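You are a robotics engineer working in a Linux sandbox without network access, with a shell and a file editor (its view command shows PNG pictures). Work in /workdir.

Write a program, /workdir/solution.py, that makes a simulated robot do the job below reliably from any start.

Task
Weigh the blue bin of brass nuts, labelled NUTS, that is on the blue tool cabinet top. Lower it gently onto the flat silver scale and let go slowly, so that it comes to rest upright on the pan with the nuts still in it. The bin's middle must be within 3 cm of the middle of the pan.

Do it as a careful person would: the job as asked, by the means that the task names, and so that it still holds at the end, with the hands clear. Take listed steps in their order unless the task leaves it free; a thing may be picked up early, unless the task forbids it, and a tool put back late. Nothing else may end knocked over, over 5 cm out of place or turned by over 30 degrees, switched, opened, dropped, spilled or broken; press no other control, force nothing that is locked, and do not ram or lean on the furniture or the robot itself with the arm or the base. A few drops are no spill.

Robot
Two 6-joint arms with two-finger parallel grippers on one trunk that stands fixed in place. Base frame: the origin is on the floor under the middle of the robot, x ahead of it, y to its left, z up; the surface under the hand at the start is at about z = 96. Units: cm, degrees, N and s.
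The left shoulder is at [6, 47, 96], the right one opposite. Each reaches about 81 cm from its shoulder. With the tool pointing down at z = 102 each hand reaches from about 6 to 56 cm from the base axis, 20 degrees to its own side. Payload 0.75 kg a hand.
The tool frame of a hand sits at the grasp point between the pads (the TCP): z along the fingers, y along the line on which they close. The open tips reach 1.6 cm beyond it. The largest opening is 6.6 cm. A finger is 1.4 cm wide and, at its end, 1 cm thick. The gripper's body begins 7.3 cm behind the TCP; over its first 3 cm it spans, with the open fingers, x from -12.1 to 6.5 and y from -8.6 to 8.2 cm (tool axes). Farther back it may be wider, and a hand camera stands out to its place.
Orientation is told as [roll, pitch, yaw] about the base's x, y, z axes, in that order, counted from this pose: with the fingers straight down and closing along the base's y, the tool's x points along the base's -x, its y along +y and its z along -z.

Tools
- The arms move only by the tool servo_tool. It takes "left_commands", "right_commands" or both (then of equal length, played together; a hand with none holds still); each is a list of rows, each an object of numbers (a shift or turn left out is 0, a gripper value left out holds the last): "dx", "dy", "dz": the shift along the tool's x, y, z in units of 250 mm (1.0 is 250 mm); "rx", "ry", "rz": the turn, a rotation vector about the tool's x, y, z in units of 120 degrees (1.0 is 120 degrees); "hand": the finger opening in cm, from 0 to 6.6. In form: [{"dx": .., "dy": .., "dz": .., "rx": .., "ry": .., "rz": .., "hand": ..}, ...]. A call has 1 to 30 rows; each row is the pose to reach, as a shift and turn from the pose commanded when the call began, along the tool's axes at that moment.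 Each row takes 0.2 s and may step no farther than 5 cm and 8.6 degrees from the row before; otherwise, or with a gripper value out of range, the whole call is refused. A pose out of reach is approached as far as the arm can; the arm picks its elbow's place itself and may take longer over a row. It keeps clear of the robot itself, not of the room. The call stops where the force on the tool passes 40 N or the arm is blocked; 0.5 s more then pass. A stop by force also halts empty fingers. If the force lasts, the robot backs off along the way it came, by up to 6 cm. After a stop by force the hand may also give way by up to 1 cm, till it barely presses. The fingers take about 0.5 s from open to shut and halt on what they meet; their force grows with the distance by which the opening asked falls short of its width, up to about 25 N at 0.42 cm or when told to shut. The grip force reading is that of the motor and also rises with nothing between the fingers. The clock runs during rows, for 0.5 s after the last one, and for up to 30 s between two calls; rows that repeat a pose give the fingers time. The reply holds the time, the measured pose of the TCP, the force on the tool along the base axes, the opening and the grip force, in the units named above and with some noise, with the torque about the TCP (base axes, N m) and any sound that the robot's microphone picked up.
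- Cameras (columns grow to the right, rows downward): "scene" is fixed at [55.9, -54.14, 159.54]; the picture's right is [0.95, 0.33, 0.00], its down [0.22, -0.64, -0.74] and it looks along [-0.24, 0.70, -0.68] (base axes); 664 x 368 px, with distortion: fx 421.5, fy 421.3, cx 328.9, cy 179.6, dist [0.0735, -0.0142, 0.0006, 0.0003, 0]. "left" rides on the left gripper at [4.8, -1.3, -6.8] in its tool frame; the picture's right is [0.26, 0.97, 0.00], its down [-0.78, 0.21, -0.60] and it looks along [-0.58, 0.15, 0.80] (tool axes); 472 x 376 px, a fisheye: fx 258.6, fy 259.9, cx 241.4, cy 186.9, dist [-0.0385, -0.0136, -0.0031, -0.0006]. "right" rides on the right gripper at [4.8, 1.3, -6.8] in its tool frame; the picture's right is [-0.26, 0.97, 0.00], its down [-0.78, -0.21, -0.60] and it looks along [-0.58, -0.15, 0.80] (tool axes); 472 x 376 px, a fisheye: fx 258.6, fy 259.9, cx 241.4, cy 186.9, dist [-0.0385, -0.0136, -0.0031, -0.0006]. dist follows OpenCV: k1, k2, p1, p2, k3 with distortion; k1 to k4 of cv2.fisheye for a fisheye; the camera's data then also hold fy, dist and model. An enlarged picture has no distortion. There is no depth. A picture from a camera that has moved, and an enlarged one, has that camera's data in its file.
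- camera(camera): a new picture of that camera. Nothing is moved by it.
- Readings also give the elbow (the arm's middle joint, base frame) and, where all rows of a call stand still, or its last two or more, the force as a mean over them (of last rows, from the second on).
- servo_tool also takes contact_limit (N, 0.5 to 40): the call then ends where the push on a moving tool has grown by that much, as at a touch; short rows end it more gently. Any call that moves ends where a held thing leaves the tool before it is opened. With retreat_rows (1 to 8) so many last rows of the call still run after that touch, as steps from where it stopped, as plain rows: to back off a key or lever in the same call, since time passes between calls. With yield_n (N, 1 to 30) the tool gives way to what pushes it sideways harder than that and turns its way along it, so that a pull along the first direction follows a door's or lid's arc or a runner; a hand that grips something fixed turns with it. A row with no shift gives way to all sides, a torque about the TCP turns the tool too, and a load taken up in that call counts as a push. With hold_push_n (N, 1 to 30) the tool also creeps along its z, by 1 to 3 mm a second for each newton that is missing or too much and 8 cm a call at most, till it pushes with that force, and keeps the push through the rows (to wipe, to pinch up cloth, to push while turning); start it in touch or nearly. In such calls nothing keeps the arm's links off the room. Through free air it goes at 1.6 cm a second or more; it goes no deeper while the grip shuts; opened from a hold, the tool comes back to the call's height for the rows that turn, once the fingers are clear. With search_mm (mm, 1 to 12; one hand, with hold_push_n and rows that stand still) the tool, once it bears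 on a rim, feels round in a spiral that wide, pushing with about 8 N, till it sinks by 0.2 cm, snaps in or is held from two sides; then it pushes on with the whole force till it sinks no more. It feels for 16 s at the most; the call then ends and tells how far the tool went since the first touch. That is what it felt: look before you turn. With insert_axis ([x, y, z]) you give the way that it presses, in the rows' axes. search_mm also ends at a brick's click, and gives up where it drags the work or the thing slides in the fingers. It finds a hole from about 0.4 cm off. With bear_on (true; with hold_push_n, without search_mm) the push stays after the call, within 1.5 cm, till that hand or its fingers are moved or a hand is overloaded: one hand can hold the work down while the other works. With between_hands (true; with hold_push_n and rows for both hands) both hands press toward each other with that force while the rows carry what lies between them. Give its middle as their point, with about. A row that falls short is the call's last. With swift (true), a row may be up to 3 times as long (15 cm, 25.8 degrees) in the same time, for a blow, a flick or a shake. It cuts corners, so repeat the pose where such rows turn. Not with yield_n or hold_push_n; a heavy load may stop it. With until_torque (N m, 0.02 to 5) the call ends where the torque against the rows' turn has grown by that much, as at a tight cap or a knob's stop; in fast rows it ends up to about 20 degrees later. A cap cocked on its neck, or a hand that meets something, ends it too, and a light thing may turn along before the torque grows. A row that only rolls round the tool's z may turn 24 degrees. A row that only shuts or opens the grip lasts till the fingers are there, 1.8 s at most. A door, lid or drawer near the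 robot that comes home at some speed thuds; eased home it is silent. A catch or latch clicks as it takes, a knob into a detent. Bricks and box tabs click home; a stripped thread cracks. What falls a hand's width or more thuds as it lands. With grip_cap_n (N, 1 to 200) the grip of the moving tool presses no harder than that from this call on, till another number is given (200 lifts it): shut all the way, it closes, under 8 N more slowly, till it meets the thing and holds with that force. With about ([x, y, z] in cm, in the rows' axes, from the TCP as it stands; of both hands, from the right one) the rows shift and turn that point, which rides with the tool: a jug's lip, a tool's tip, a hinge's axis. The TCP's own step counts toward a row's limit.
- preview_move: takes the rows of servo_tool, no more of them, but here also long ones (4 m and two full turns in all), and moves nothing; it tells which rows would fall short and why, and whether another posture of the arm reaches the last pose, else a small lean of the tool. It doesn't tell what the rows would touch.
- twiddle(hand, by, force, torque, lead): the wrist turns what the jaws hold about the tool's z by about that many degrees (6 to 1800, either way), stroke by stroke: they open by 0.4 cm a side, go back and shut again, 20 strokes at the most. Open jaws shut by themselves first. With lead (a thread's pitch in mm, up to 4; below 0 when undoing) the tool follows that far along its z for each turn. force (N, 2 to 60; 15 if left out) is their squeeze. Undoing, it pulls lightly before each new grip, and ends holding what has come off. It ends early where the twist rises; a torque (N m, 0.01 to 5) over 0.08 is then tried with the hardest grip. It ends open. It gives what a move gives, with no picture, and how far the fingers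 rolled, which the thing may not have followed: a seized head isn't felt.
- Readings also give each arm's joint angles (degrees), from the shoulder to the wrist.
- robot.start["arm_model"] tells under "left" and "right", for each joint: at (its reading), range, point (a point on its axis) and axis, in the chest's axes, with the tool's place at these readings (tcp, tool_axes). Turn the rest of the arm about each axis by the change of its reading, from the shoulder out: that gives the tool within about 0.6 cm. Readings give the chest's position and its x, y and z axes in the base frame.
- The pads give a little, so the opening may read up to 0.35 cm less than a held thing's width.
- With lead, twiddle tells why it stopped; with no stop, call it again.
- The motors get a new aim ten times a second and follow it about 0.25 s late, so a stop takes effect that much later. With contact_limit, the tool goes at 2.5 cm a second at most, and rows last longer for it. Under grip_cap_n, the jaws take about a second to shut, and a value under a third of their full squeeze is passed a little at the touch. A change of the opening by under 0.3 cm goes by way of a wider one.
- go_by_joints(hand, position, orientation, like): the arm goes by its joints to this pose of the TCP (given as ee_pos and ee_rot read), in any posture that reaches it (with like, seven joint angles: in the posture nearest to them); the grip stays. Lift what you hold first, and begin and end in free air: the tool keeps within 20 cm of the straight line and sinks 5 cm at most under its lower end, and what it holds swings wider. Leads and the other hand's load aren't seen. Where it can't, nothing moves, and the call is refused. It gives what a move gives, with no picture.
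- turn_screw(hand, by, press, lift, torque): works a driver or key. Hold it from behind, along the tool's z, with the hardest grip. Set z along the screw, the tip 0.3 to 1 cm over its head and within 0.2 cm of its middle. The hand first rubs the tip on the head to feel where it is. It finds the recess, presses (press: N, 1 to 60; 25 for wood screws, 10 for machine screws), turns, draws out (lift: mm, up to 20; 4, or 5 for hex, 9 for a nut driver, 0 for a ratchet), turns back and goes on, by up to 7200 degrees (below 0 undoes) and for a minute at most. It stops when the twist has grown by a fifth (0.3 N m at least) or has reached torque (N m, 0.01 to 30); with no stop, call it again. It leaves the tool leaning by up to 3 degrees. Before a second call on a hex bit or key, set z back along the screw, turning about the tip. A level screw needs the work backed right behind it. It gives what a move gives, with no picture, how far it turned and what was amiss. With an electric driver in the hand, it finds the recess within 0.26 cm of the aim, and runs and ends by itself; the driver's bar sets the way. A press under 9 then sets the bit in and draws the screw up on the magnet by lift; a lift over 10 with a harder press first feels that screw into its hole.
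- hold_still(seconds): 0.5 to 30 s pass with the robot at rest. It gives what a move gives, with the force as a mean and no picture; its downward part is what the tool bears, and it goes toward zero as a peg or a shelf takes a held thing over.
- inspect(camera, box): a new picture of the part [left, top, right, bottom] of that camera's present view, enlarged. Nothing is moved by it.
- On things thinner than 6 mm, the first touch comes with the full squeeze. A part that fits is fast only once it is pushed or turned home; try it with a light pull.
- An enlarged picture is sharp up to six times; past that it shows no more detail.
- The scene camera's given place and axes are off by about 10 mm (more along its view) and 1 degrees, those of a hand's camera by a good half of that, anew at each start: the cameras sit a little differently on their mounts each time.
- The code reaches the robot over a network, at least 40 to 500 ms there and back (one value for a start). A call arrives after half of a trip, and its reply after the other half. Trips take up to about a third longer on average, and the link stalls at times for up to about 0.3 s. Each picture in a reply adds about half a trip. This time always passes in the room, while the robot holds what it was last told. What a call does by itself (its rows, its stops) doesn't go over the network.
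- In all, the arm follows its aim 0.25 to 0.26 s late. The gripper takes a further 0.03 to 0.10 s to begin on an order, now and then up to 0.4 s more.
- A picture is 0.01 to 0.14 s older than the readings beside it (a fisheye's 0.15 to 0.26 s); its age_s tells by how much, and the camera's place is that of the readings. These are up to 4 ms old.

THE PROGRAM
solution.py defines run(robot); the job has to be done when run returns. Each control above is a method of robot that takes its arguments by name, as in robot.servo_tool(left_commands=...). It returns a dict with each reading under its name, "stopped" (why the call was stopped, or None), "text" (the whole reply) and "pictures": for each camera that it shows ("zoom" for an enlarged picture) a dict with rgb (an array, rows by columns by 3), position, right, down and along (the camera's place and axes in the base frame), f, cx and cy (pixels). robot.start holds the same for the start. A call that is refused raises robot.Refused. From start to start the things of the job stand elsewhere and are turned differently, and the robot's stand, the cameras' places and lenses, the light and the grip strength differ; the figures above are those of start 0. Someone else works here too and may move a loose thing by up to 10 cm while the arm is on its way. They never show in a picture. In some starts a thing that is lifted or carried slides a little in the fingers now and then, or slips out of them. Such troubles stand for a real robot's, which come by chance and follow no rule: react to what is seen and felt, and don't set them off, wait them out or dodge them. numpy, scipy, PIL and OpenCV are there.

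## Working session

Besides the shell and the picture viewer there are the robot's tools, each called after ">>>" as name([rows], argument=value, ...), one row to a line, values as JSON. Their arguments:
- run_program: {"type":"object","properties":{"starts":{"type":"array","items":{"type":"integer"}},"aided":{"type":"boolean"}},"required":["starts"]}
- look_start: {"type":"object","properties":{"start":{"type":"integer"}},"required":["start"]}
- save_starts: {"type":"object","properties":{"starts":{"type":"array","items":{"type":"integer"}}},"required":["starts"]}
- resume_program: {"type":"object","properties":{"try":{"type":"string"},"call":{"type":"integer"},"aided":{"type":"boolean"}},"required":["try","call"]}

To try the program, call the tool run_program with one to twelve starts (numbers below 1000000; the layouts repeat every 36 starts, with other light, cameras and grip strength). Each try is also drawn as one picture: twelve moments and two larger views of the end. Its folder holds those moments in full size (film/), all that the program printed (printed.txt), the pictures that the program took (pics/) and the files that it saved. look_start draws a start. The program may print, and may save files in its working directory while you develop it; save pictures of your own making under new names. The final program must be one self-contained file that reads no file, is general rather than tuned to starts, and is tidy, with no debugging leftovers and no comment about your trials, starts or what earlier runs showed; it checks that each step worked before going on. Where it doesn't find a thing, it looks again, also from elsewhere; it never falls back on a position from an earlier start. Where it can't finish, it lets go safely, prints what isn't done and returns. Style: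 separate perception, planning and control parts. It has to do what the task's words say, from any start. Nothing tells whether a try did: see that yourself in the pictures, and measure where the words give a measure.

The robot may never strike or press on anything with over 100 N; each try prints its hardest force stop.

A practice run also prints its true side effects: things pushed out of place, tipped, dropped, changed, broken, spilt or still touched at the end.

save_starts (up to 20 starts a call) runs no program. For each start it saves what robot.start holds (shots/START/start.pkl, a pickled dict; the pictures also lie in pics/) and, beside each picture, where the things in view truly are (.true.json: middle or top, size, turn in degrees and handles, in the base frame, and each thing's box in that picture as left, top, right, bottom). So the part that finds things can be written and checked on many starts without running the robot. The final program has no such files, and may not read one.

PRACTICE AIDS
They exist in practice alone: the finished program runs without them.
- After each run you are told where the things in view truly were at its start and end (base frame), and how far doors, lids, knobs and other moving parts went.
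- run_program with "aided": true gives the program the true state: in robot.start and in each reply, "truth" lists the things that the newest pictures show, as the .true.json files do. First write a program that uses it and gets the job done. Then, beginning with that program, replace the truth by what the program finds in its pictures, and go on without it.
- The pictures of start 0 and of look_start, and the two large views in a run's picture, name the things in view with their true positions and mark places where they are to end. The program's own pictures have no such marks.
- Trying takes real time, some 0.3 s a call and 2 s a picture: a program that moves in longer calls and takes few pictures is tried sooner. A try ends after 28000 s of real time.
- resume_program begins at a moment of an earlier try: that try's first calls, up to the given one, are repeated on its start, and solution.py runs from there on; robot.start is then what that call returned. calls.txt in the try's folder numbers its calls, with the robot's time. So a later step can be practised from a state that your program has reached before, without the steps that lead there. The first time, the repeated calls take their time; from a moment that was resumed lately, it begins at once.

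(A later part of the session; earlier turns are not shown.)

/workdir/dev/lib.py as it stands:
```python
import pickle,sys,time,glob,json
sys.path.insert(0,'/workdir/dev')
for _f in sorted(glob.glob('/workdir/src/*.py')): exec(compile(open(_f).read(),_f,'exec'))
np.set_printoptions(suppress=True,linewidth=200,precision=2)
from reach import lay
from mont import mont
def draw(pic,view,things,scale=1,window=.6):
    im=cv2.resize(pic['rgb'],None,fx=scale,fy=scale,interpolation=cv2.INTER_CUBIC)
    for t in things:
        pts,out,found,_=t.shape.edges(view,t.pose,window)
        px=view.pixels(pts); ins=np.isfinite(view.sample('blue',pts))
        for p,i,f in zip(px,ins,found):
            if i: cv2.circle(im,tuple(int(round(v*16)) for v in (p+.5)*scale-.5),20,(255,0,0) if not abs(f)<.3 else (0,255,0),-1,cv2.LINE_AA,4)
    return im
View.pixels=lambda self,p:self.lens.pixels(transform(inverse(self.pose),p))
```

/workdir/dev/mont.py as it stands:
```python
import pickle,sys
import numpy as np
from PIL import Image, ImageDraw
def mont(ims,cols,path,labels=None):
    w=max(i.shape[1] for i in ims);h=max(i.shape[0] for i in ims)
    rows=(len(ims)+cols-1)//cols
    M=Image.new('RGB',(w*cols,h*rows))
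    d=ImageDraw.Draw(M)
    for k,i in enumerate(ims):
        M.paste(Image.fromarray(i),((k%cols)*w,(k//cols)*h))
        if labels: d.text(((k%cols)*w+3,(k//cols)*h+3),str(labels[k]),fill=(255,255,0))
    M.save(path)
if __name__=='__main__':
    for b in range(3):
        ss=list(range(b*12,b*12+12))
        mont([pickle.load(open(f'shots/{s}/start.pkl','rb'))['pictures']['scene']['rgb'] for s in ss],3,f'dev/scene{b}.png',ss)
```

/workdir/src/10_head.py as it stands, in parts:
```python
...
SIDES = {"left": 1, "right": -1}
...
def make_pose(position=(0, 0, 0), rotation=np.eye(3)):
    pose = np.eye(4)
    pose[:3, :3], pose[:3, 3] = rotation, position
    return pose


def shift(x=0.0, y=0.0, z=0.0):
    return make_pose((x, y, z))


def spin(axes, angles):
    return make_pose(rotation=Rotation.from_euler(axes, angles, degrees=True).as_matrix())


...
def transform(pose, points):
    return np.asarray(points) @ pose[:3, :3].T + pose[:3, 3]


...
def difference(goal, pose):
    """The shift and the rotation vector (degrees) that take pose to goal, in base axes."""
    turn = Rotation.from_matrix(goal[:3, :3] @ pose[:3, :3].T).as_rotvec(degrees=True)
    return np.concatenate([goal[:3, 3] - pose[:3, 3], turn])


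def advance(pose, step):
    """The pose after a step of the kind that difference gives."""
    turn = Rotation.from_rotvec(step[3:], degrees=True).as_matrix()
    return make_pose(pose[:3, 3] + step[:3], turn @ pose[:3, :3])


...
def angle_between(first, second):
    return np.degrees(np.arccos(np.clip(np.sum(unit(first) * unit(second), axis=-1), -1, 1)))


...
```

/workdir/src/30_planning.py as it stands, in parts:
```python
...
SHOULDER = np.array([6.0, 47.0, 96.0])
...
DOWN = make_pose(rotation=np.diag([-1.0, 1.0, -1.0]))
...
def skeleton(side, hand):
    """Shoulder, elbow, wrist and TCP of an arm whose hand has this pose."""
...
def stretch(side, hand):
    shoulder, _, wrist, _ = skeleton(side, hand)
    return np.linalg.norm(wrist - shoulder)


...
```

```bash
cd /workdir && cat > dev/w.sh <<'E'
sed -E 's/ scale \[[^]]*\] [-0-9.]+//; s/ pan \(.*\)//; s/follow ok=True [0-9.]+s //; s/ free.*//; s/, /,/g; s/  +/ /g; s/ sup .*ERR/ ERR/' runs/$1/log.txt | cut -c1-200
E
for s in 13 4; do echo "#### $s"; sh dev/w.sh 020_start$s | grep '== grasp'; sh dev/w.sh 020_start$s | sed -n '/== set_down/,$p'; done; echo; sh dev/w.sh 020_start222 | sed -n '/== grasp/,/== let_go/p' | head -60
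```

```text
#### 13
== grasp left tilt 54 goal [52.13 -8.39 97.8 ] [ 0. -0. -15.3]
== set_down
== touch_down
 106.8 l n5 [41.31,-6.0,106.42] [10.1,-53.2,-113.0] w 0.28 27.8 T ([52.2,-8.9,103.6],-15,1,99.0) lag [-0.1 -0.1 1.9 -2.1 -1.1 -0.3] F [-14.1,14.1,-6.9] d 57.7
 108.6 l n5 [41.35,-6.02,106.38] [10.2,-53.2,-113.1] w 0.28 27.8 T ([52.3,-8.9,103.5],-15,1,99.0) lag [-0.2 -0. 1.5 -2. -0.9 -0.2] F [5.5,-4.1,3.2] d 57.8
 110.4 l n5 [41.42,-6.01,105.49] [9.5,-53.0,-112.3] w 0.28 27.7 T ([52.3,-8.8,102.5],-15,1,98.0) lag [-0.3 -0. 2. -2.3 -1.2 -0.4] F [10.3,-8.9,5.6] d 57.5
 112.2 l n5 [41.45,-6.11,105.14] [9.4,-53.6,-112.0] w 0.28 27.9 T ([52.3,-9.0,102.2],-14,0,97.8) lag [-0.3 0.1 2. -1.8 -1.4 -0.6] F [18.7,-16.3,8.0] d 57.3
 113.9 l n5 [41.35,-6.05,105.11] [10.4,-53.8,-113.0] w 0.28 28.4 T ([52.3,-9.0,102.3],-15,1,97.8) lag [-0.3 0.2 1.6 -1.1 -1. -0.5] F [9.4,-9.2,5.4] d 57.1
 115.7 l n5 [41.29,-6.01,105.12] [11.0,-53.8,-113.6] w 0.28 28.1 T ([52.2,-9.0,102.4],-15,1,97.8) lag [-0.3 0.1 1.2 -1. -0.7 -0.4] F [16.6,-14.9,11.1] d 57.0
 117.5 l n5 [41.3,-6.0,105.13] [11.3,-54.0,-113.7] w 0.28 28.1 T ([52.2,-9.0,102.4],-15,1,97.8) lag [-0.3 0.1 0.8 -0.7 -0.6 -0.5] F [19.3,-16.7,13.9] d 56.9
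 119.2 l n5 [41.27,-5.96,105.14] [11.8,-54.3,-114.2] w 0.28 27.7 T ([52.1,-9.0,102.5],-15,2,97.7) lag [-0.2 0.1 0.4 -0.4 -0.4 -0.4] F [16.8,-15.8,14.4] d 56.8
 121.6 l n8 [41.1,-5.86,105.09] [10.4,-53.8,-112.9] w 0.28 27.8 T ([52.0,-8.8,102.3],-15,1,97.8) lag [-0.1 -0. 1.2 -1.1 -1. -0.6] F [-18.4,17.8,-7.3] d 56.8
#16 bin [52.11 -8.63 97.8 ] [ 0. 0. -15.] ERR [ 0.18 -0.14 -0.1 ] 0.2 -1.0
== release
 128.9 l n26 [41.23,-5.84,104.82] [11.6,-53.2,-114.3] w 6.6 0.0 T ([52.1,-8.8,102.2],-15,0,97.8) lag [-0.2 -0.1 1.5 -1.4 -0.1 -0.2] F [8.5,-7.3,7.0] d 56.8
== withdraw
 130.4 l n4 [41.36,-5.16,104.52] [10.4,-52.9,-113.9] w 6.6 0.1 T ([51.7,-8.7,102.2],-17,0,97.8) lag [-0.1 0.5 2.7 -2. -0.6 0.4] F [10.7,-13.1,-0.1] d 56.7
 132.0 l n4 [41.76,-3.84,105.15] [9.5,-52.6,-112.9] w 6.6 0.0 T ([51.5,-8.3,102.2],-20,0,97.8) lag [-0.3 0.4 3.1 -2.5 -1.1 0.2] F [20.7,-20.2,2.8] d 56.5
 133.6 l n4 [41.98,-2.49,106.15] [9.4,-52.6,-112.9] w 6.6 0.0 T ([51.5,-8.3,102.2],-20,0,97.8) lag [-0.3 0.3 3.1 -2.7 -1.3 0.3] F [21.8,-19.8,6.1] d 56.2
 135.1 l n4 [42.3,-1.42,107.41] [10.0,-52.7,-113.2] w 6.6 0.0 T ([51.5,-8.3,102.2],-20,0,97.8) lag [-0.5 0.4 3. -2.7 -1.2 0.2] F [20.4,-17.9,4.7] d 56.2
 136.7 l n4 [42.49,-0.26,108.58] [10.4,-52.8,-113.5] w 6.6 0.1 T ([51.5,-8.3,102.2],-20,0,97.8) lag [-0.5 0.4 2.8 -2.7 -1.2 0.2] F [21.4,-18.1,5.5] d 56.1
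 138.3 l n4 [42.72,0.88,109.63] [11.1,-53.1,-113.9] w 6.6 0.1 T ([51.5,-8.3,102.2],-20,0,97.8) lag [-0.6 0.5 2.8 -2.5 -1.1 0.1] F [21.3,-17.9,5.4] d 55.9
 139.8 l n4 [42.66,2.2,110.72] [11.2,-53.1,-114.0] w 6.6 0.0 T ([51.5,-8.3,102.2],-20,0,97.8) lag [-0.5 0.5 2.7 -2.5 -1.1 0.1] F [19.9,-16.6,5.9] d 55.6
 141.4 l n4 [42.98,3.49,111.71] [11.7,-53.4,-114.2] w 6.6 0.1 T ([51.5,-8.3,102.2],-20,0,97.8) lag [-0.6 0.4 2.7 -2.3 -1.1 -0.1] F [20.3,-16.3,6.3] d 55.5
== survey
 147.8 l n26 [15.45,4.47,125.36] [5.7,-54.7,-24.7] w 6.6 0.2 T ([51.5,-8.3,102.2],-20,0,97.8) lag [ 0.2 0.3 1. -1.6 0.4 0.2] F [4.3,18.8,-15.0] d 55.8
#17 survey ok=True 2.8s bin [51.47 -8.08 97.8 ] [ 0. 0. -20.4] ERR [ 0.04 -0.09 -0. ] -0.1 0.0
real 339s
#### 4
== grasp left tilt 51 goal [52.71 -6.51 97.8 ] [ 0. 0. -16.]
== set_down
== touch_down
 80.6 l n5 [41.14,-3.83,106.38] [7.0,-49.6,-108.7] w 0.27 26.6 T ([52.3,-6.0,103.8],-14,1,99.2) lag [-0.1 -0.1 1.6 -2.3 -1.1 -0.6] F [-9.3,7.8,-5.1] d 56.9
 82.2 l n5 [41.04,-3.9,106.07] [7.1,-49.8,-109.3] w 0.27 27.0 T ([52.2,-6.2,103.5],-14,1,99.0) lag [ 0. 0. 1.5 -2.1 -0.8 -0.3] F [3.9,-2.9,4.2] d 56.8
 83.8 l n5 [41.08,-3.82,105.41] [6.7,-49.7,-109.0] w 0.27 27.4 T ([52.2,-6.1,102.8],-14,1,98.3) lag [ 0.1 0. 1.8 -2.2 -0.8 -0.1] F [6.3,-6.7,2.8] d 56.6
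 85.3 l n5 [41.16,-3.79,105.04] [6.2,-49.8,-108.3] w 0.27 27.2 T ([52.3,-6.0,102.4],-14,1,97.8) lag [ 0. 0. 1.8 -2.3 -1.1 -0.3] F [5.9,-5.0,4.0] d 56.5
 86.9 l n5 [41.21,-3.84,104.87] [6.6,-50.1,-108.7] w 0.27 27.3 T ([52.3,-6.1,102.3],-14,1,97.8) lag [-0. 0.1 1.5 -1.9 -1. -0.3] F [6.9,-7.0,5.0] d 56.4
 88.5 l n5 [41.28,-3.88,104.8] [6.9,-50.8,-108.7] w 0.27 27.1 T ([52.3,-6.2,102.2],-14,0,97.8) lag [-0.1 0.2 1.2 -1. -1. -0.5] F [15.9,-15.2,11.7] d 56.2
 90.1 l n5 [41.26,-3.85,104.81] [7.5,-50.9,-109.2] w 0.27 26.8 T ([52.3,-6.2,102.3],-14,1,97.8) lag [-0.1 0.1 0.8 -0.8 -0.7 -0.4] F [16.0,-12.3,13.0] d 56.1
 91.7 l n5 [41.18,-3.81,104.83] [8.3,-51.1,-109.9] w 0.27 27.4 T ([52.3,-6.2,102.4],-14,1,97.7) lag [-0. 0.1 0.4 -0.4 -0.3 -0.4] F [15.5,-12.9,14.5] d 55.9
 93.2 l n5 [41.18,-3.83,104.82] [8.5,-51.4,-110.1] w 0.27 27.0 T ([52.2,-6.2,102.4],-14,1,97.7) lag [-0. 0.1 -0. -0.1 -0.3 -0.3] F [14.1,-13.9,15.4] d 55.8
 95.4 l n8 [41.09,-3.76,104.83] [7.4,-51.0,-109.1] w 0.27 27.0 T ([52.2,-6.0,102.3],-14,0,97.8) lag [ 0.1 0. 0.8 -0.7 -0.8 -0.5] F [-16.8,15.0,-5.5] d 55.9
#13 bin [52.77 -6.62 97.8 ] [ 0. 0. -14.8] ERR [ 0.06 0.08 -0.1 ] 0.2 0.0
== release
 102.2 l n26 [41.14,-3.64,104.56] [8.0,-50.1,-110.0] w 6.56 0.0 T ([52.2,-6.0,102.2],-14,0,97.8) lag [ 0. -0.1 1. -1.4 -0.1 -0. ] F [-9.5,8.6,-0.6] d 55.9
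== withdraw
 103.6 l n4 [41.47,-2.95,104.29] [6.5,-49.9,-108.9] w 6.56 0.0 T ([52.2,-6.0,102.3],-14,0,97.8) lag [-0.1 0.4 2.3 -1.9 -1. 0. ] F [17.3,-18.0,5.2] d 55.9
 105.0 l n4 [41.69,-1.85,104.61] [5.6,-49.6,-108.4] w 6.56 0.0 T ([51.7,-5.7,102.2],-18,0,97.8) lag [-0.2 0.5 3.1 -2.5 -1.5 0.2] F [19.1,-18.2,2.5] d 55.7
 106.4 l n4 [41.96,-0.69,105.89] [5.9,-49.6,-108.6] w 6.56 0.1 T ([51.7,-5.7,102.2],-19,0,97.8) lag [-0.3 0.4 3. -2.6 -1.6 0.2] F [19.0,-16.7,2.9] d 55.6
 107.8 l n4 [42.1,0.48,107.01] [6.3,-49.8,-108.7] w 6.56 0.0 T ([51.7,-5.7,102.2],-19,0,97.8) lag [-0.3 0.4 3. -2.5 -1.6 0.1] F [20.3,-16.8,3.8] d 55.4
 109.1 l n4 [42.21,1.45,108.24] [6.9,-49.8,-109.1] w 6.56 0.2 T ([51.7,-5.7,102.2],-19,0,97.8) lag [-0.3 0.5 2.9 -2.5 -1.5 -0. ] F [12.4,-10.8,-0.3] d 55.4
 110.5 l n4 [42.4,2.64,109.19] [6.3,-49.7,-108.6] w 6.56 0.1 T ([51.7,-5.7,102.2],-19,0,97.8) lag [-0.4 0.4 3.1 -2.9 -2. -0.1] F [5.1,-4.6,-4.6] d 55.4
 111.9 l n4 [42.54,3.71,110.73] [8.0,-50.2,-109.9] w 6.56 0.1 T ([51.7,-5.7,102.2],-19,0,97.8) lag [-0.4 0.4 2.8 -2.5 -1.6 -0.1] F [18.0,-13.9,4.7] d 55.4
 113.3 l n4 [42.5,4.7,111.49] [7.7,-50.0,-110.0] w 6.56 0.0 T ([51.7,-5.7,102.2],-19,0,97.8) lag [-0.4 0.5 2.8 -2.7 -1.7 0.1] F [1.6,-1.9,-5.2] d 55.4
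== survey
 119.2 l n26 [15.58,4.5,124.72] [5.5,-47.7,-24.0] w 6.56 0.2 T ([51.7,-5.7,102.2],-19,0,97.8) lag [ 0.2 0.4 0.8 -1.4 0.2 0.1] F [2.4,17.3,-15.9] d 57.1
#14 survey ok=True 2.5s bin [52.34 -6.18 97.8 ] [ -0. 0. -19.] ERR [ 0.12 0.22 -0. ] 1.0 0.0
real 276s

== grasp right tilt 45 goal [ 42.52 -16.09 97.8 ] [ 0. 0. -14.9]
 26.8 r n23 [28.22,8.3,109.59] [-0.7,-43.9,90.7] w 6.59 0.0 T ([39.4,15.9,100.4],0,0,96.0) lag [ 0.1 0.3 -0.2 0.3 0.4 -0.1] F [-9.1,-20.1,-7.8] d 54.7
#1 bin [39.76 15.12 96. ] [ 0. -0. -0.4] ERR [ 0.1 0.01 -0. ] -0.5 0.0
 29.2 r n4 [28.29,9.37,108.36] [-0.5,-43.9,90.6] w 6.59 0.0 T ([39.4,15.9,100.4],0,0,96.0) lag [ 0. 0.4 -0.2 0.5 0.3 -0.3] F [-8.6,-20.9,-6.9] d 54.9
 30.6 r n4 [28.33,10.54,107.24] [-0.5,-44.2,90.0] w 6.59 0.0 T ([39.4,15.9,100.4],0,0,96.0) lag [-0.1 0.3 -0.2 0.4 0.4 0.2] F [-9.0,-19.6,-5.9] d 55.2
 32.0 r n4 [28.2,11.67,106.2] [-0.1,-44.5,89.9] w 6.59 0.0 T ([39.4,15.9,100.4],0,0,96.0) lag [ 0. 0.3 -0.3 0.3 0.2 0. ] F [-7.4,-15.0,-3.3] d 55.5
 33.4 r n4 [28.21,12.8,104.92] [0.0,-44.6,90.0] w 6.59 0.0 T ([39.4,15.9,100.4],0,0,96.0) lag [ 0. 0.3 -0.1 0.3 0.2 -0.2] F [-9.7,-22.7,-5.2] d 55.9
 35.0 r n4 [28.26,14.03,103.88] [0.0,-44.8,89.7] w 6.59 0.0 T ([39.4,15.9,100.4],0,0,96.0) lag [-0.1 0.2 -0.2 0.3 0.2 -0.1] F [-5.0,-13.3,-2.1] d 56.4
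 36.4 r n4 [28.12,15.07,102.59] [0.1,-44.8,89.4] w 6.59 0.1 T ([39.4,15.9,100.4],0,0,96.0) lag [-0. 0.2 -0.2 0.5 0.1 0.1] F [-8.6,-21.2,-2.6] d 56.7
#2 bin [39.77 15.09 96. ] [ 0. 0. -0.1] ERR [ 0.11 -0.02 -0. ] -0.2 0.0
== pinch
 42.4 r n20 [28.16,15.36,102.65] [-1.8,-45.7,91.5] w 0.42 23.1 T ([39.8,16.6,100.4],3,0,96.0) lag [-0.1 -0.1 -0.2 -0.4 1.4 -0.7] F [7.1,13.6,9.5] d 56.7
#3 bin [40.14 15.78 96. ] [0. 0. 3.] ERR [ 0.08 -0.03 -0. ] -0.1 0.0
== convey
 44.6 r n4 [27.89,15.32,102.94] [-2.9,-44.1,90.8] w 0.35 22.4 T ([39.6,15.9,100.6],0,1,96.0) lag [-0.1 -0. 1. 1.3 0.7 -0.9] F [-5.6,-13.6,-8.1] d 56.9
 46.0 r n4 [27.57,15.56,102.98] [-4.0,-43.9,90.7] w 0.31 20.6 T ([39.3,15.8,100.6],-1,1,96.0) lag [-0.1 -0.2 2.6 2.4 0.3 -1. ] F [5.8,9.0,-3.8] d 56.9
 47.4 r n4 [27.6,15.5,103.9] [-3.5,-44.2,89.0] w 0.3 19.7 T ([39.3,15.1,101.1],-5,3,96.0) lag [-0.2 -0.2 3.3 3.1 -1. -0.2] F [6.8,12.8,-5.7] d 57.1
 48.8 r n4 [27.5,15.52,104.96] [-4.3,-45.1,89.1] w 0.3 20.2 T ([39.2,15.0,102.1],-6,3,97.1) lag [-0.2 -0.3 3.8 3.4 -1.9 0.6] F [8.2,16.8,-4.5] d 57.2
#4 bin [39.37 14.3 97.61] [ 1.6 2.5 -5.2] ERR [ 0.09 -0.05 -0.1 ] 0.7 -0.0
 51.0 r n4 [27.11,15.22,109.14] [-8.6,-45.8,96.7] w 0.3 20.0 T ([38.9,15.6,106.9],-1,1,102.3) lag [ 0.2 -0. 1. 1.3 -0.8 0.3] F [-11.7,-24.4,-14.8] d 58.3
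 52.4 r n4 [27.26,15.32,108.63] [-8.5,-45.5,96.7] w 0.3 20.1 T ([39.1,15.7,106.3],-1,1,101.8) lag [ 0.3 0.1 -0.1 -0. -0.6 0.4] F [0.9,5.3,4.9] d 58.3
 53.8 r n4 [27.44,15.47,106.96] [-7.7,-43.5,96.4] w 0.3 19.5 T ([39.2,15.8,104.6],-1,1,99.9) lag [ 0.3 0.1 0. 0.3 -0.6 0.3] F [-4.8,-10.2,-2.5] d 58.5
#5 bin [ 39.63 14.98 100.04] [-0.3 0. -0.5] ERR [ 0.17 -0.01 -0.17] 0.4 -0.7
 56.1 r n4 [27.99,14.39,103.62] [-6.3,-40.9,94.6] w 0.3 19.6 T ([39.7,14.5,101.1],-1,4,96.0) lag [-0. -0.4 3.2 3. -1.4 0.4] F [14.7,34.2,4.7] d 57.2
 57.5 r n4 [27.84,13.81,105.08] [-7.0,-42.3,94.9] w 0.3 20.4 T ([39.6,13.9,102.6],-2,3,97.7) lag [ 0. -0.5 3.2 2.8 -1.5 0.3] F [14.5,32.1,5.1] d 56.8
 58.9 r n4 [27.89,13.21,106.63] [-7.4,-43.5,94.8] w 0.3 20.4 T ([39.7,13.3,104.2],-2,1,99.5) lag [-0. -0.6 3. 2.8 -1.7 0.5] F [12.9,32.6,4.7] d 56.5
#6 bin [40.06 12.41 99.65] [-0. 0.3 -1.7] ERR [ 0.12 0. -0.15] 0.2 -0.7
 61.0 r n4 [28.05,11.45,106.83] [-7.8,-43.5,94.7] w 0.3 20.3 T ([39.8,11.4,104.4],-2,1,99.8) lag [-0.1 -0.4 2.9 2.8 -1.6 0.1] F [14.0,28.6,2.3] d 55.2
 62.2 r n3 [27.99,10.58,106.75] [-7.7,-43.6,93.8] w 0.3 20.0 T ([39.7,10.4,104.3],-3,1,99.6) lag [-0. -0.5 2.8 2.7 -1.7 0.1] F [12.5,28.1,4.0] d 54.4
#7 bin [40.18 9.49 99.66] [ 0. -0. -2.8] ERR [ 0.2 -0.12 -0.24] 0.1 -1.0
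 64.3 r n4 [28.22,8.97,106.99] [-7.7,-43.5,92.9] w 0.3 20.0 T ([40.0,8.6,104.6],-4,1,99.9) lag [-0. -0.5 2.6 2.7 -1.7 0.1] F [11.9,26.0,3.3] d 53.2
 65.5 r n3 [28.37,7.94,106.83] [-7.9,-43.9,92.2] w 0.3 19.8 T ([40.1,7.4,104.4],-5,1,99.8) lag [-0. -0.4 2.6 2.4 -1.6 0.4] F [11.8,25.3,3.2] d 52.2
#8 bin [40.54 6.57 99.8 ] [ 0.1 -0.1 -4.6] ERR [ 0.16 -0.04 -0.2 ] 0.3 -0.9
 67.8 r n4 [28.56,6.34,106.97] [-7.8,-43.7,91.7] w 0.3 20.2 T ([40.3,5.8,104.5],-5,1,99.9) lag [-0.1 -0.4 2.5 2.4 -1.6 0.2] F [5.5,13.3,-3.7] d 51.1
 69.0 r n3 [28.6,5.34,106.94] [-7.5,-44.0,91.0] w 0.3 20.2 T ([40.3,4.7,104.4],-6,1,99.8) lag [-0. -0.4 2.4 2.2 -1.9 0.1] F [11.5,22.5,2.2] d 50.3
#9 bin [40.7 3.77 99.78] [-0.1 0.2 -5.4] ERR [ 0.14 -0.13 -0.23] 0.5 -0.7
 71.3 r n4 [28.81,3.81,107.04] [-8.1,-44.0,90.5] w 0.3 20.0 T ([40.5,3.0,104.6],-7,1,100.1) lag [-0. -0.4 2.2 2.1 -1.6 0.1] F [10.2,20.8,1.0] d 49.1
 73.0 r n3 [28.91,2.73,107.67] [-9.3,-44.6,91.1] w 0.01 20.7 T ([40.3,0.9,100.4],-11,0,96.0) lag [-0. -0.3 1.5 1.4 -0.6 -0.3] F [8.5,16.4,3.0] d 48.4
 73.8 r n3 [28.9,2.76,107.7] [-9.2,-44.8,91.0] w 0.01 20.7 T ([40.3,0.9,100.4],-11,0,96.0) ['stopped in row 1 (right hand): the held thing left the tool; the commanded pose is now the measured one']
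!! convey: the right arm was stopped (stopped in row 1 (right hand): the held thing left the tool; the commanded pose is now the measured one)
== let_go
== grasp right tilt 21 goal [ 42.52 -16.09 97.8 ] [ 0. 0. -14.9]
 114.1 r n15 [28.76,0.21,109.52] [-0.4,-20.7,78.7] w 6.6 0.0 T ([40.3,0.9,100.4],-11,0,96.0) lag [ 0.2 0.2 -0.4 -0.4 0.1 -0. ] F [-12.2,-21.1,-11.8] d 55.8
#12 bin [40.66 0.18 96. ] [ 0. 0. -11.3] ERR [ 0.08 0.07 -0.01] -0.4 0.0
 116.6 r n4 [29.09,0.77,108.55] [-0.5,-21.0,78.7] w 6.6 0.1 T ([40.3,0.9,100.4],-11,0,96.0) lag [ 0. 0.1 -0.9 -0.5 0.4 0. ] F [0.9,4.0,6.9] d 55.7
 118.0 r n4 [29.36,1.16,107.08] [-0.5,-21.2,78.5] w 6.6 0.0 T ([40.3,0.9,100.4],-11,0,96.0) lag [-0.2 0.2 -1. -0.7 0.5 0.2] F [1.7,1.9,7.8] d 55.2
 119.4 r n4 [29.35,1.68,105.55] [-0.5,-21.1,78.5] w 6.6 0.1 T ([40.3,0.9,100.4],-11,0,96.0) lag [-0.2 0.1 -1. -0.7 0.7 0.3] F [1.5,2.8,7.3] d 54.8
 120.7 r n4 [29.29,2.05,103.96] [-0.3,-21.0,78.7] w 6.6 0.1 T ([40.3,0.9,100.4],-11,0,96.0) lag [-0.2 0.2 -1. -0.6 0.7 0.2] F [1.1,0.7,6.4] d 54.3
 122.3 r n4 [29.34,2.44,102.55] [0.2,-21.0,78.4] w 6.6 0.1 T ([40.3,0.9,100.4],-11,0,96.0) lag [-0.2 0.2 -1. -0.6 0.5 0.3] F [1.7,3.0,7.6] d 54.0
#13 bin [40.65 0.08 96. ] [ 0. -0. -11.6] ERR [ 0.06 -0.03 -0. ] -0.7 0.0
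== pinch
 128.2 r n20 [29.29,2.65,102.05] [-0.4,-20.8,79.4] w 0.51 21.7 T ([40.9,0.9,100.4],-11,0,96.0) lag [-0.2 0. -0.5 -0.3 1. -0.5] F [5.0,12.3,11.4] d 54.0
#14 bin [41.26 0.07 96. ] [ 0. 0. -11.2] ERR [ 0.07 -0.04 -0. ] -0.3 0.0
== convey
 130.6 r n4 [28.81,2.67,103.21] [-1.4,-20.0,79.8] w 0.29 15.7 T ([40.4,0.9,101.0],-12,3,96.0) lag [-0.1 0.1 -0.1 0.4 0.4 -0.6] F [-2.7,-6.2,-2.6] d 54.5
 132.0 r n4 [28.39,2.87,104.15] [-2.2,-19.9,80.0] w 0.31 15.6 T ([40.0,0.9,102.0],-12,3,97.0) lag [-0. 0.1 0.5 0.9 -0.6 -0.6] F [-8.0,-18.0,-12.6] d 54.9
 133.2 r n3 [28.32,3.03,104.25] [-3.6,-19.9,80.2] w 0.31 15.5 T ([39.9,1.0,102.3],-13,2,97.6) lag [ 0.1 -0. 1.4 1.7 -0.8 -0.4] F [1.3,0.4,-6.7] d 55.0
 134.3 r n3 [28.43,3.01,104.67] [-3.3,-20.2,79.6] w 0.27 15.6 T ([40.0,0.7,102.7],-14,2,97.9) lag [ 0.1 -0.2 2. 2.2 -1.1 0.2] F [-3.0,-4.8,-12.5] d 55.1
#15 bin [40.23 0.1 98.33] [ 0.6 2.5 -14.3] ERR [ 0.12 -0. 0.03] -0.4 0.5
 136.1 r n3 [28.53,2.88,105.02] [-4.5,-19.9,81.7] w 0.27 15.4 T ([40.2,0.9,103.2],-12,1,98.6) lag [-0. -0.3 2.4 2.2 -1.5 0.6] F [0.1,0.1,-10.3] d 55.3
```

```bash
cd /workdir && cat dev/dip.py; python dev/dip.py runs/013_* runs/020_* 2>&1 | cut -c1-200 | head -40; python - <<'E'
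import pickle,numpy as np
np.set_printoptions(suppress=True,precision=3,linewidth=200)
st=pickle.load(open('/workdir/shots/0/start.pkl','rb'))
m=st['arm_model']; print(m.keys()); 
for k,v in m['left'].items():
    print(k, v if not isinstance(v,list) else '\n   '.join(map(str,v)))
E
```

```text
import re,sys
for r in sys.argv[1:]:
    try: L=open(r+'/log.txt').read().split('\n')
    except: continue
    ph='';pan=None;out=[];n=0
    for l in L:
        if l.startswith('=='): ph=l.split()[1]
        m=re.search(r'pan \(\[([^]]*)\]',l)
        if m: pan=eval(m[1])
        m=re.match(r'\s+([\d.]+) (.) n\d+ \[([^]]*)\].*T \(\[([^]]*)\], (-?\d+), (-?\d+), ([\d.]+)\).*lag \[([^]]*)\]',l)
        if m and ph=='convey':
            b=eval(m[4]); n+=1
            if b[1]-pan[1]<19 and n>4: out.append(float(m[7]))
    print(r[5:],len(out),sorted(out)[:4],max(out or [0]))
013_start10 7 [96.9, 99.1, 99.6, 99.8] 100.1
013_start11 8 [99.4, 99.4, 99.5, 99.6] 99.7
013_start12 7 [99.4, 99.5, 99.5, 99.6] 99.8
013_start15 8 [99.7, 99.7, 99.7, 99.7] 99.9
013_start16 8 [99.3, 99.4, 99.4, 99.4] 99.7
013_start18 7 [99.6, 99.7, 99.8, 99.9] 100.1
013_start19 9 [99.6, 99.6, 99.7, 99.7] 99.9
013_start20 8 [98.8, 98.9, 99.2, 99.3] 99.5
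013_start21 6 [99.5, 99.5, 99.6, 99.7] 99.7
013_start23 6 [99.4, 99.5, 99.5, 99.6] 99.8
013_start25 7 [99.4, 99.4, 99.4, 99.5] 99.7
013_start6 8 [99.4, 99.5, 99.5, 99.7] 99.8
020_start11 12 [98.6, 98.7, 99.3, 99.5] 99.7
020_start13 13 [99.3, 99.4, 99.4, 99.4] 99.8
020_start16 12 [98.8, 99.0, 99.2, 99.2] 99.8
020_start20 13 [99.5, 99.5, 99.5, 99.5] 99.8
020_start222 20 [96.0, 96.0, 97.0, 97.6] 99.7
020_start26 15 [99.4, 99.5, 99.5, 99.6] 100.1
020_start31 17 [97.9, 98.4, 98.4, 98.5] 100.6
020_start4 12 [99.3, 99.4, 99.5, 99.5] 99.6
020_start7 12 [99.4, 99.5, 99.6, 99.6] 100.0
020_start85 13 [99.5, 99.5, 99.5, 99.5] 99.8
dict_keys(['left', 'right'])
at 60.08
   19.02
   0.0
   46.93
   -0.01
   114.82
   59.99
range [-175.0, 175.0]
   [-104.0, 70.0]
   [0.0, 0.0]
   [2.0, 178.0]
   [-175.0, 175.0]
   [-105.0, 126.0]
   [-175.0, 175.0]
point [6.0, 47.0, -4.81]
   [6.0, 47.0, 0.0]
   [6.0, 47.0, 0.0]
   [13.69, 33.65, 26.42]
   [22.8, 17.82, 34.57]
   [27.35, 9.91, 38.65]
   [27.28, 10.03, 28.18]
axis [0.0, 0.0, -1.0]
   [0.8667, 0.4989, 0.0]
   [0.0, 0.0, 0.0]
   [0.8667, 0.4989, 0.0]
   [-0.4555, 0.7914, -0.4076]
   [0.8666, 0.4989, 0.0002]
   [0.0065, -0.0116, 0.9999]
slides False
   False
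   False
   False
   False
   False
   False
tcp 27.23
   10.14
   18.68
tool_axes [-1.0, 0.0006, 0.0057]
   [0.0007, 0.9999, 0.0116]
   [-0.0057, 0.0116, -0.9999]
```

```bash
cd /workdir && cat > dev/jl.py <<'E'
exec(open('/workdir/dev/lib.py').read())
import re
M=pickle.load(open('shots/0/start.pkl','rb'))['arm_model']
J=[0,1,3,4,5,6]
def fk(side,q):
    m=M[side]; T=shift(z=96); cols=[]
    for j,a in zip(J,q):
        p,ax=np.array(m['point'][j]),np.array(m['axis'][j])
        cols.append((transform(T,p),T[:3,:3]@ax))
        T=T@shift(*p)@make_pose(rotation=Rotation.from_rotvec(ax*(a-m['at'][j]),degrees=True).as_matrix())@shift(*-p)
    T=T@make_pose(m['tcp'],Rotation.from_matrix(np.array(m['tool_axes']).T).as_matrix())
    return T,np.array([np.r_[np.radians(np.cross(a,T[:3,3]-p)),a] for p,a in cols]).T
def ik(side,pose,q):
    for _ in range(40):
        T,Jm=fk(side,q); e=difference(pose,T)
        d=np.linalg.solve(Jm.T@Jm+1e-4*np.eye(6),Jm.T@e); q=q+d/max(1,np.abs(d).max()/15)
        if np.abs(d).max()<1e-3: break
    return q
def load(run):
    Q={s:np.array(M[s]['at'])[J] for s in SIDES}; out=[]; ph=''
    for l in open(run+'/log.txt'):
        if l.startswith('=='): ph=l.split()[1]
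        m=re.match(r'\s+([\d.]+) ([lr]) n\d+ (\[[^]]*\]) (\[[^]]*\]) w ([\d.]+).* lag \[([^]]*)\]',l)
        if not m: continue
        side={'l':'left','r':'right'}[m[2]]
        pose=shift(*eval(m[3]))@spin('xyz',eval(m[4]))@DOWN
        lag=np.array(m[6].split(),float); q=ik(side,pose,Q[side]); qa=ik(side,advance(pose,lag),q)
        out.append((float(m[1]),side,ph,q,q-Q[side],qa-q,pose,lag)); Q[side]=q
    return out
if __name__=='__main__':
    for t,side,ph,q,dq,lag,pose,cl in load(sys.argv[1])[int(sys.argv[2]):int(sys.argv[3])]:
        print(f'{t:5.1f}',side[0],ph[:6].ljust(6),'z%.1f'%pose[2,3],'dq',' '.join('%5.1f'%x for x in dq),' lag',' '.join('%5.1f'%x for x in lag), ' e%.0f'%q[2])
E
python dev/jl.py runs/020_start222 2 28; echo; python dev/jl.py runs/020_start31 2 60
```

```text
 26.8 r grasp  z109.6 dq  51.9  28.3   2.4   1.2 -63.5  33.3  lag  -0.1   0.6  -0.5   0.5  -0.3  -0.0  e62
 29.2 r grasp  z108.4 dq   0.5   2.2  -1.1   0.1  -1.1   0.0  lag   0.1   0.5  -0.3   0.3  -0.7   0.3  e61
 30.6 r grasp  z107.2 dq   0.7   2.1  -1.1  -0.5  -1.7   0.9  lag   0.1   0.5  -0.2   0.7  -0.4  -0.3  e60
 32.0 r grasp  z106.2 dq   0.6   2.2  -1.5   0.3  -0.9   0.1  lag   0.1   0.5  -0.2   0.4  -0.5  -0.2  e58
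 33.4 r grasp  z104.9 dq   0.5   2.5  -1.8   0.1  -0.9  -0.0  lag   0.1   0.5  -0.6   0.1  -0.3   0.3  e57
 35.0 r grasp  z103.9 dq   0.6   2.8  -2.7  -0.5  -0.6   0.9  lag   0.1   0.2   0.2   0.3  -0.6   0.0  e54
 36.4 r grasp  z102.6 dq   0.7   2.4  -1.7  -0.4  -1.0   0.7  lag  -0.0   0.2   0.2   0.6  -0.7  -0.5  e52
 42.4 r pinch  z102.7 dq   0.1   0.0   0.3   0.2  -1.3  -1.6  lag  -0.1   0.1   0.0   0.3   0.5   1.2  e53
 44.6 r convey z102.9 dq   1.0   0.0  -1.3  -4.0   1.4   4.1  lag   0.0  -0.9   0.3   0.5  -0.6   1.1  e51
 46.0 r convey z103.0 dq   0.9  -0.0  -0.1  -2.2  -0.5   2.1  lag  -0.0  -2.1  -0.2   0.3  -0.1   1.3  e51
 47.4 r convey z103.9 dq   0.2  -0.4  -0.9  -1.1   0.7   2.3  lag   0.1  -2.6  -0.3   0.1  -0.4   0.3  e50
 48.8 r convey z105.0 dq   0.3  -0.8  -0.2  -0.8  -0.2   0.9  lag   0.0  -2.8  -0.7   0.1  -0.2  -0.9  e50
 51.0 r convey z109.1 dq  -0.3  -0.1  -7.3   0.8   6.6  -4.4  lag  -0.2  -0.4  -0.5   0.3  -0.4  -0.8  e43
 52.4 r convey z108.6 dq  -0.1   0.5  -0.0   0.1  -0.1  -0.3  lag  -0.2   0.6  -0.8   0.0   0.2  -0.8  e43
 53.8 r convey z107.0 dq  -0.1   1.8  -1.0  -0.4   1.2  -0.1  lag  -0.2   0.3  -0.4   0.1  -0.3  -0.8  e42
 56.1 r convey z103.6 dq  -0.7  -1.5   7.9   0.2  -3.5  -1.0  lag  -0.2  -2.9   0.3   0.5  -0.5  -1.0  e50
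 57.5 r convey z105.1 dq  -0.1  -2.7   2.5   0.4  -1.3  -0.3  lag  -0.2  -2.8   0.0   0.3  -0.2  -0.8  e52
 58.9 r convey z106.6 dq  -0.3  -2.1   1.3   0.3  -0.3  -0.0  lag  -0.3  -2.9   0.6   0.5  -0.6  -1.3  e53
 61.0 r convey z106.8 dq  -0.8  -4.2   6.6   0.7  -2.4  -1.4  lag  -0.0  -2.6   0.1  -0.0  -0.6  -0.4  e60
 62.2 r convey z106.8 dq  -0.2  -2.2   3.7  -0.1  -1.7   0.3  lag  -0.2  -2.7   0.3   0.0  -0.7  -0.6  e64
 64.3 r convey z107.0 dq  -0.8  -3.2   4.6   0.2  -1.3  -0.4  lag  -0.2  -2.7   0.5   0.2  -0.9  -0.8  e68
 65.5 r convey z106.8 dq  -0.5  -2.2   3.9   0.3  -2.1  -0.4  lag  -0.2  -2.3  -0.3   0.3  -0.1  -1.0  e72
 67.8 r convey z107.0 dq  -1.0  -2.8   3.9   0.7  -0.6  -1.1  lag  -0.1  -2.4  -0.0   0.0  -0.4  -0.5  e76
 69.0 r convey z106.9 dq  -0.6  -1.9   3.0   0.8  -1.1  -0.7  lag  -0.1  -2.3  -0.1  -0.4  -0.4  -0.4  e79
 71.3 r convey z107.0 dq  -0.8  -2.7   3.8  -0.1  -1.2  -0.4  lag  -0.2  -2.2  -0.1  -0.1  -0.3  -0.5  e83
 73.0 r convey z107.7 dq  -0.6  -2.3   2.4   0.2  -0.9  -0.9  lag  -0.2  -1.4  -0.2  -0.0   0.1   0.2  e85

 27.1 l grasp  z110.0 dq -73.3  -0.2  37.3  87.6 -26.6 -126.4  lag  -0.6   0.2  -0.8   1.3   0.8  -0.7  e94
 30.2 l grasp  z109.4 dq   1.4   1.0  -0.1   0.1  -2.0  -0.2  lag  -0.2   0.3   0.3   1.5  -0.1  -0.9  e94
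 31.8 l grasp  z108.3 dq   1.6   1.0   1.1   0.6  -3.0  -0.8  lag  -0.1   0.2   0.1   1.3   0.2  -0.5  e96
 33.3 l grasp  z107.2 dq   1.5   1.1   0.6   0.4  -2.3  -0.3  lag  -0.1   0.2   0.2   1.4   0.1  -0.7  e96
 34.9 l grasp  z106.1 dq   1.7   1.3   0.6   0.3  -2.4  -0.2  lag  -0.2   0.1   0.3   1.6   0.1  -0.9  e97
 36.5 l grasp  z105.0 dq   1.5   1.5   0.3   0.5  -2.2  -0.5  lag  -0.1   0.2   0.1   1.7  -0.2  -0.9  e97
 38.0 l grasp  z103.8 dq   1.4   1.6   0.5   1.4  -2.5  -1.1  lag   0.0  -0.0   0.1   1.1  -0.0  -0.4  e98
 39.6 l grasp  z102.7 dq   1.7   1.4  -0.0  -0.0  -2.2  -0.1  lag  -0.1  -0.1   0.1   1.3  -0.2  -0.4  e98
 46.4 l pinch  z102.7 dq   0.1   0.2   0.0   0.2  -0.4  -1.2  lag   0.0  -0.2  -0.0   1.1   0.1   1.0  e98
 49.5 l convey z103.0 dq   0.8  -0.6  -0.1  -1.3  -0.6   1.6  lag   0.1  -1.8   0.2   0.7   0.1   1.6  e97
 51.1 l convey z104.2 dq   0.9  -2.1   0.4  -1.5  -0.6   2.5  lag  -0.2  -2.0   0.0   1.0   0.2   0.8  e98
 52.8 l convey z105.2 dq   0.4  -1.5   0.0  -1.2  -0.2   1.6  lag  -0.1  -2.5  -0.2   1.1   0.3   0.2  e98
 55.9 l convey z106.5 dq   0.3  -0.0  -2.9  -2.3   2.3   2.8  lag  -0.3  -2.1  -1.0   1.3   0.4  -0.9  e95
 57.4 l convey z108.6 dq   0.1  -0.1  -3.9  -1.8   2.8   0.9  lag  -0.2  -1.3  -1.1   1.3   0.3  -1.1  e91
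 60.2 l convey z109.0 dq   1.1   1.9  -2.9   0.2   0.2  -1.3  lag  -0.2  -0.2  -1.4   1.2   0.4  -1.1  e88
 61.7 l convey z108.1 dq   0.6   2.5  -1.9  -0.2   0.2  -0.4  lag  -0.2  -0.4  -0.9   1.4   0.3  -1.3  e86
 64.8 l convey z108.0 dq   1.0   3.1  -4.2  -0.3   1.3  -0.3  lag  -0.3  -0.4  -1.1   1.4   0.5  -1.3  e82
 65.9 l convey z108.0 dq   0.4   1.2  -1.7  -0.0   0.6  -0.0  lag  -0.2  -0.4  -0.8   1.4   0.2  -1.4  e80
 68.9 l convey z107.9 dq   1.0   3.2  -4.5  -0.1   1.6   0.2  lag  -0.1  -0.6  -0.9   1.1   0.2  -1.0  e76
 70.3 l convey z108.0 dq   0.7   1.3  -2.3  -0.7   0.4   0.6  lag  -0.2  -0.5  -1.1   1.4   0.5  -1.0  e74
 73.3 l convey z107.8 dq   0.7   3.8  -5.4   0.1   2.3  -0.0  lag  -0.1  -0.7  -0.9   1.4   0.1  -1.0  e68
 74.6 l convey z107.9 dq   0.4   0.9  -1.5   0.0   0.2   0.2  lag  -0.1  -0.4  -1.3   1.3   0.3  -0.8  e67
 77.6 l convey z107.8 dq   0.8   4.2  -6.6  -0.2   2.6   0.5  lag  -0.1  -0.7  -0.9   1.3   0.1  -0.7  e60
 79.0 l convey z107.9 dq   0.5   1.7  -2.9  -0.3   0.9   0.7  lag  -0.2  -0.6  -0.9   1.4   0.2  -0.8  e57
 82.0 l convey z107.8 dq   0.6   4.7  -7.5  -0.0   2.9   1.0  lag  -0.1  -0.1  -2.0   1.1   0.7  -0.3  e50
 83.3 l convey z107.8 dq   0.4   2.8  -5.1  -0.5   2.2   1.2  lag  -0.2  -0.5  -1.3   1.3   0.3  -0.6  e45
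 86.1 l convey z107.8 dq   0.1  -0.0   0.2  -0.4  -1.1  -0.2  lag   0.0  -1.8  -0.1   1.2  -0.5  -1.2  e45
 87.4 l convey z107.1 dq   0.3  -0.0   1.1  -0.4  -0.8  -0.4  lag  -0.2  -2.8  -0.5   1.4   0.0  -1.0  e46
 90.4 l convey z107.5 dq   0.0  -0.3  -0.0   0.4   0.1  -0.5  lag  -0.3  -3.7  -0.6   1.3  -0.1  -0.8  e46
 91.8 l convey z108.2 dq  -0.0  -0.5  -0.4  -0.2   0.4   0.0  lag  -0.5  -4.1   0.0   1.4  -0.5  -0.9  e46
 95.0 l touch_ z108.5 dq  -0.0  -0.9   1.2   0.1  -0.9  -0.2  lag  -0.5  -3.4  -0.1   1.7  -0.3  -1.1  e47
 96.7 l touch_ z108.0 dq  -0.0  -0.1   1.2   0.3  -0.7  -0.8  lag  -0.5  -3.5  -0.2   1.6  -0.2  -0.9  e48
 98.5 l touch_ z107.6 dq  -0.1  -0.1   1.0   0.5  -0.6  -0.2  lag  -0.4  -2.9  -1.2   1.4   0.5  -0.6  e49
100.2 l touch_ z107.7 dq  -0.1  -0.1  -0.1  -0.0   0.3  -0.0  lag  -0.5  -2.7  -0.6   1.7  -0.0  -1.0  e49
102.0 l touch_ z107.5 dq  -0.0  -0.2   0.7   0.1  -0.5  -0.4  lag  -0.4  -2.9   0.1   1.7  -0.3  -1.3  e50
103.8 l touch_ z107.4 dq  -0.1  -0.0   0.2   0.4  -0.1  -0.2  lag  -0.3  -2.4  -0.4   1.4  -0.0  -1.0  e50
105.5 l touch_ z107.0 dq   0.0  -0.1   0.7   0.1  -0.4  -0.5  lag  -0.4  -2.7   0.3   1.7  -0.6  -1.4  e50
107.3 l touch_ z106.8 dq  -0.0   0.0   0.4   0.3  -0.4  -0.6  lag  -0.3  -2.1  -0.5   1.4  -0.1  -0.8  e51
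109.1 l touch_ z106.7 dq  -0.0  -0.1   0.3  -0.1  -0.2  -0.2  lag  -0.3  -1.7  -0.8   1.3   0.1  -0.5  e51
110.8 l touch_ z106.3 dq   0.0  -0.0   0.9  -0.0  -0.8  -0.3  lag  -0.2  -1.8  -0.5   1.6   0.1  -1.0  e52
112.6 l touch_ z106.3 dq  -0.0   0.1  -0.0   0.2   0.1  -0.2  lag  -0.2  -1.3  -0.8   1.5   0.2  -0.7  e52
114.4 l touch_ z106.1 dq   0.0   0.0   0.3   0.3  -0.3  -0.3  lag  -0.2  -1.5   0.1   1.4  -0.2  -1.2  e52
116.1 l touch_ z106.1 dq  -0.1  -0.2   0.8   0.9  -0.7  -0.7  lag  -0.1  -1.3  -0.1   0.7  -0.0  -0.9  e53
117.9 l touch_ z106.1 dq   0.0  -0.3   0.7   0.3  -0.6  -0.5  lag  -0.1  -1.3   0.5   0.6  -0.1  -1.0  e54
120.3 l touch_ z106.2 dq   0.0   0.1  -0.6  -0.8   0.9   0.8  lag  -0.2  -0.9  -1.2   0.9   0.4  -0.5  e53
127.8 l releas z106.5 dq   0.0   0.1  -0.6  -0.2   0.3  -0.5  lag  -0.1  -1.1  -0.3   1.1  -0.0  -0.1  e53
129.4 l withdr z106.3 dq  -0.9  -0.1   0.2   0.0   1.2  -0.0  lag  -0.4  -2.7   0.5   1.4   0.2  -0.4  e53
130.9 l withdr z107.2 dq  -1.0  -1.3   0.4  -0.1   1.6   0.0  lag  -0.5  -2.8   0.2   1.5   0.1  -0.5  e53
132.5 l withdr z108.3 dq  -1.2  -1.5   0.4   0.4   1.4  -0.1  lag  -0.4  -2.8   0.1   1.4   0.2  -0.5  e54
134.1 l withdr z109.8 dq  -0.9  -1.9   0.6   0.1   0.9  -0.4  lag  -0.5  -2.3  -0.5   1.3   0.8  -0.1  e54
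135.7 l withdr z110.7 dq  -1.1  -1.1   0.0   0.1   1.8   0.0  lag  -0.5  -2.3  -0.8   1.5   0.7  -0.2  e54
137.3 l withdr z111.6 dq  -1.2  -0.9  -0.4   0.2   2.0   0.2  lag  -0.5  -2.4  -1.0   1.6   0.5  -0.2  e54
138.8 l withdr z112.9 dq  -1.2  -1.0  -0.6   0.6   1.7  -0.3  lag  -0.5  -2.7  -0.6   1.2   0.2  -0.1  e53
144.7 l survey z131.1 dq  61.7 -21.4  -7.0 -89.3  26.0 119.8  lag  -0.3  -0.0  -1.9   0.1   0.5  -0.4  e46
```

```bash
cd /workdir && cat > dev/jl2.py <<'E'
exec(open('/workdir/dev/jl.py').read().split("if __name__")[0])
def sa(side,hand):
    sh,_,wr,_=skeleton(side,hand)
    return np.degrees(np.arccos(min(stretch(side,hand)/60.6,1)))-angle_between(wr-sh,[0,0,1])
rows=[]
for run in sorted(glob.glob('runs/013_*')+glob.glob('runs/015_*')+glob.glob('runs/020_*')):
    prev={}; ph=''
    for l in open(run+'/log.txt'):
        if l.startswith('=='): ph=l.split()[1]
        m=re.match(r'\s+([\d.]+) ([lr]) n\d+ (\[[^]]*\]) (\[[^]]*\]) w ([\d.]+).* lag \[([^]]*)\]',l)
        if not m: continue
        side={'l':'left','r':'right'}[m[2]]
        pose=shift(*eval(m[3]))@spin('xyz',eval(m[4]))@DOWN; lag=np.array(m[6].split(),float)
        a=sa(side,pose)
        if side in prev and ph in('convey','grasp','withdraw'):
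            rows.append((ph=='convey',stretch(side,pose),a-prev[side],sa(side,advance(pose,lag))-a,np.hypot(*(pose[:2,3]-SHOULDER[:2]*[1,SIDES[side]]))))
        prev[side]=a
R=np.array(rows,float)
for load in (0,1):
    for lo,hi in ((0,38),(38,44),(44,50),(50,55),(55,58),(58,62)):
        out=f'load {load} d {lo}-{hi}'
        for sg in (1,-1):
            k=(R[:,0]==load)&(R[:,1]>=lo)&(R[:,1]<hi)&(sg*R[:,2]>.7)&(np.abs(R[:,2])<8)
            out+=f' | {"up" if sg>0 else "down"} n{k.sum():3d} '+(str(np.percentile(R[k,3],(2,20,50,80,98)).round(1)) if k.any() else '')
        print(out)
E
python dev/jl2.py
```

```text
load 0 d 0-38 | up n  7 [0.8 0.9 0.9 1.  1.1] | down n  9 [-0.9 -0.5 -0.2 -0.1  0. ]
load 0 d 38-44 | up n  6 [-0.7  0.7  1.   1.4  1.4] | down n 30 [-0.8 -0.3 -0.1 -0.   0.1]
load 0 d 44-50 | up n 15 [-0.5  0.6  1.1  1.4  1.7] | down n 11 [-0.7 -0.4 -0.2  0.   0.2]
load 0 d 50-55 | up n 10 [0.2 1.8 2.  2.2 2.4] | down n  6 [-0.9 -0.8 -0.6 -0.5 -0.4]
load 0 d 55-58 | up n 51 [2.1 2.4 2.8 3.  3.2] | down n 17 [-0.7 -0.5 -0.2 -0.1  0.2]
load 0 d 58-62 | up n  2 [0.9 1.2 1.6 2.  2.3] | down n 26 [-0.4 -0.1  0.2  0.7  1.4]
load 1 d 0-38 | up n 25 [0.9 1.2 1.7 1.9 2.3] | down n  6 [-0.7 -0.7 -0.5  0.   0.1]
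load 1 d 38-44 | up n 62 [0.9 1.6 1.9 2.2 2.4] | down n 97 [-0.7 -0.4  0.1  0.3  0.5]
load 1 d 44-50 | up n 88 [1.4 1.8 2.1 2.3 2.5] | down n133 [-0.5 -0.2  0.4  0.5  0.8]
load 1 d 50-55 | up n 60 [2.  2.2 2.4 2.7 3.2] | down n 99 [-0.4  0.2  0.6  0.8  1. ]
load 1 d 55-58 | up n 18 [2.5 2.6 2.7 2.9 3.1] | down n 50 [-0.2  0.2  0.6  0.8  1.1]
load 1 d 58-62 | up n  0  | down n 11 [-0.4 -0.2  0.6  0.7  1. ]
```

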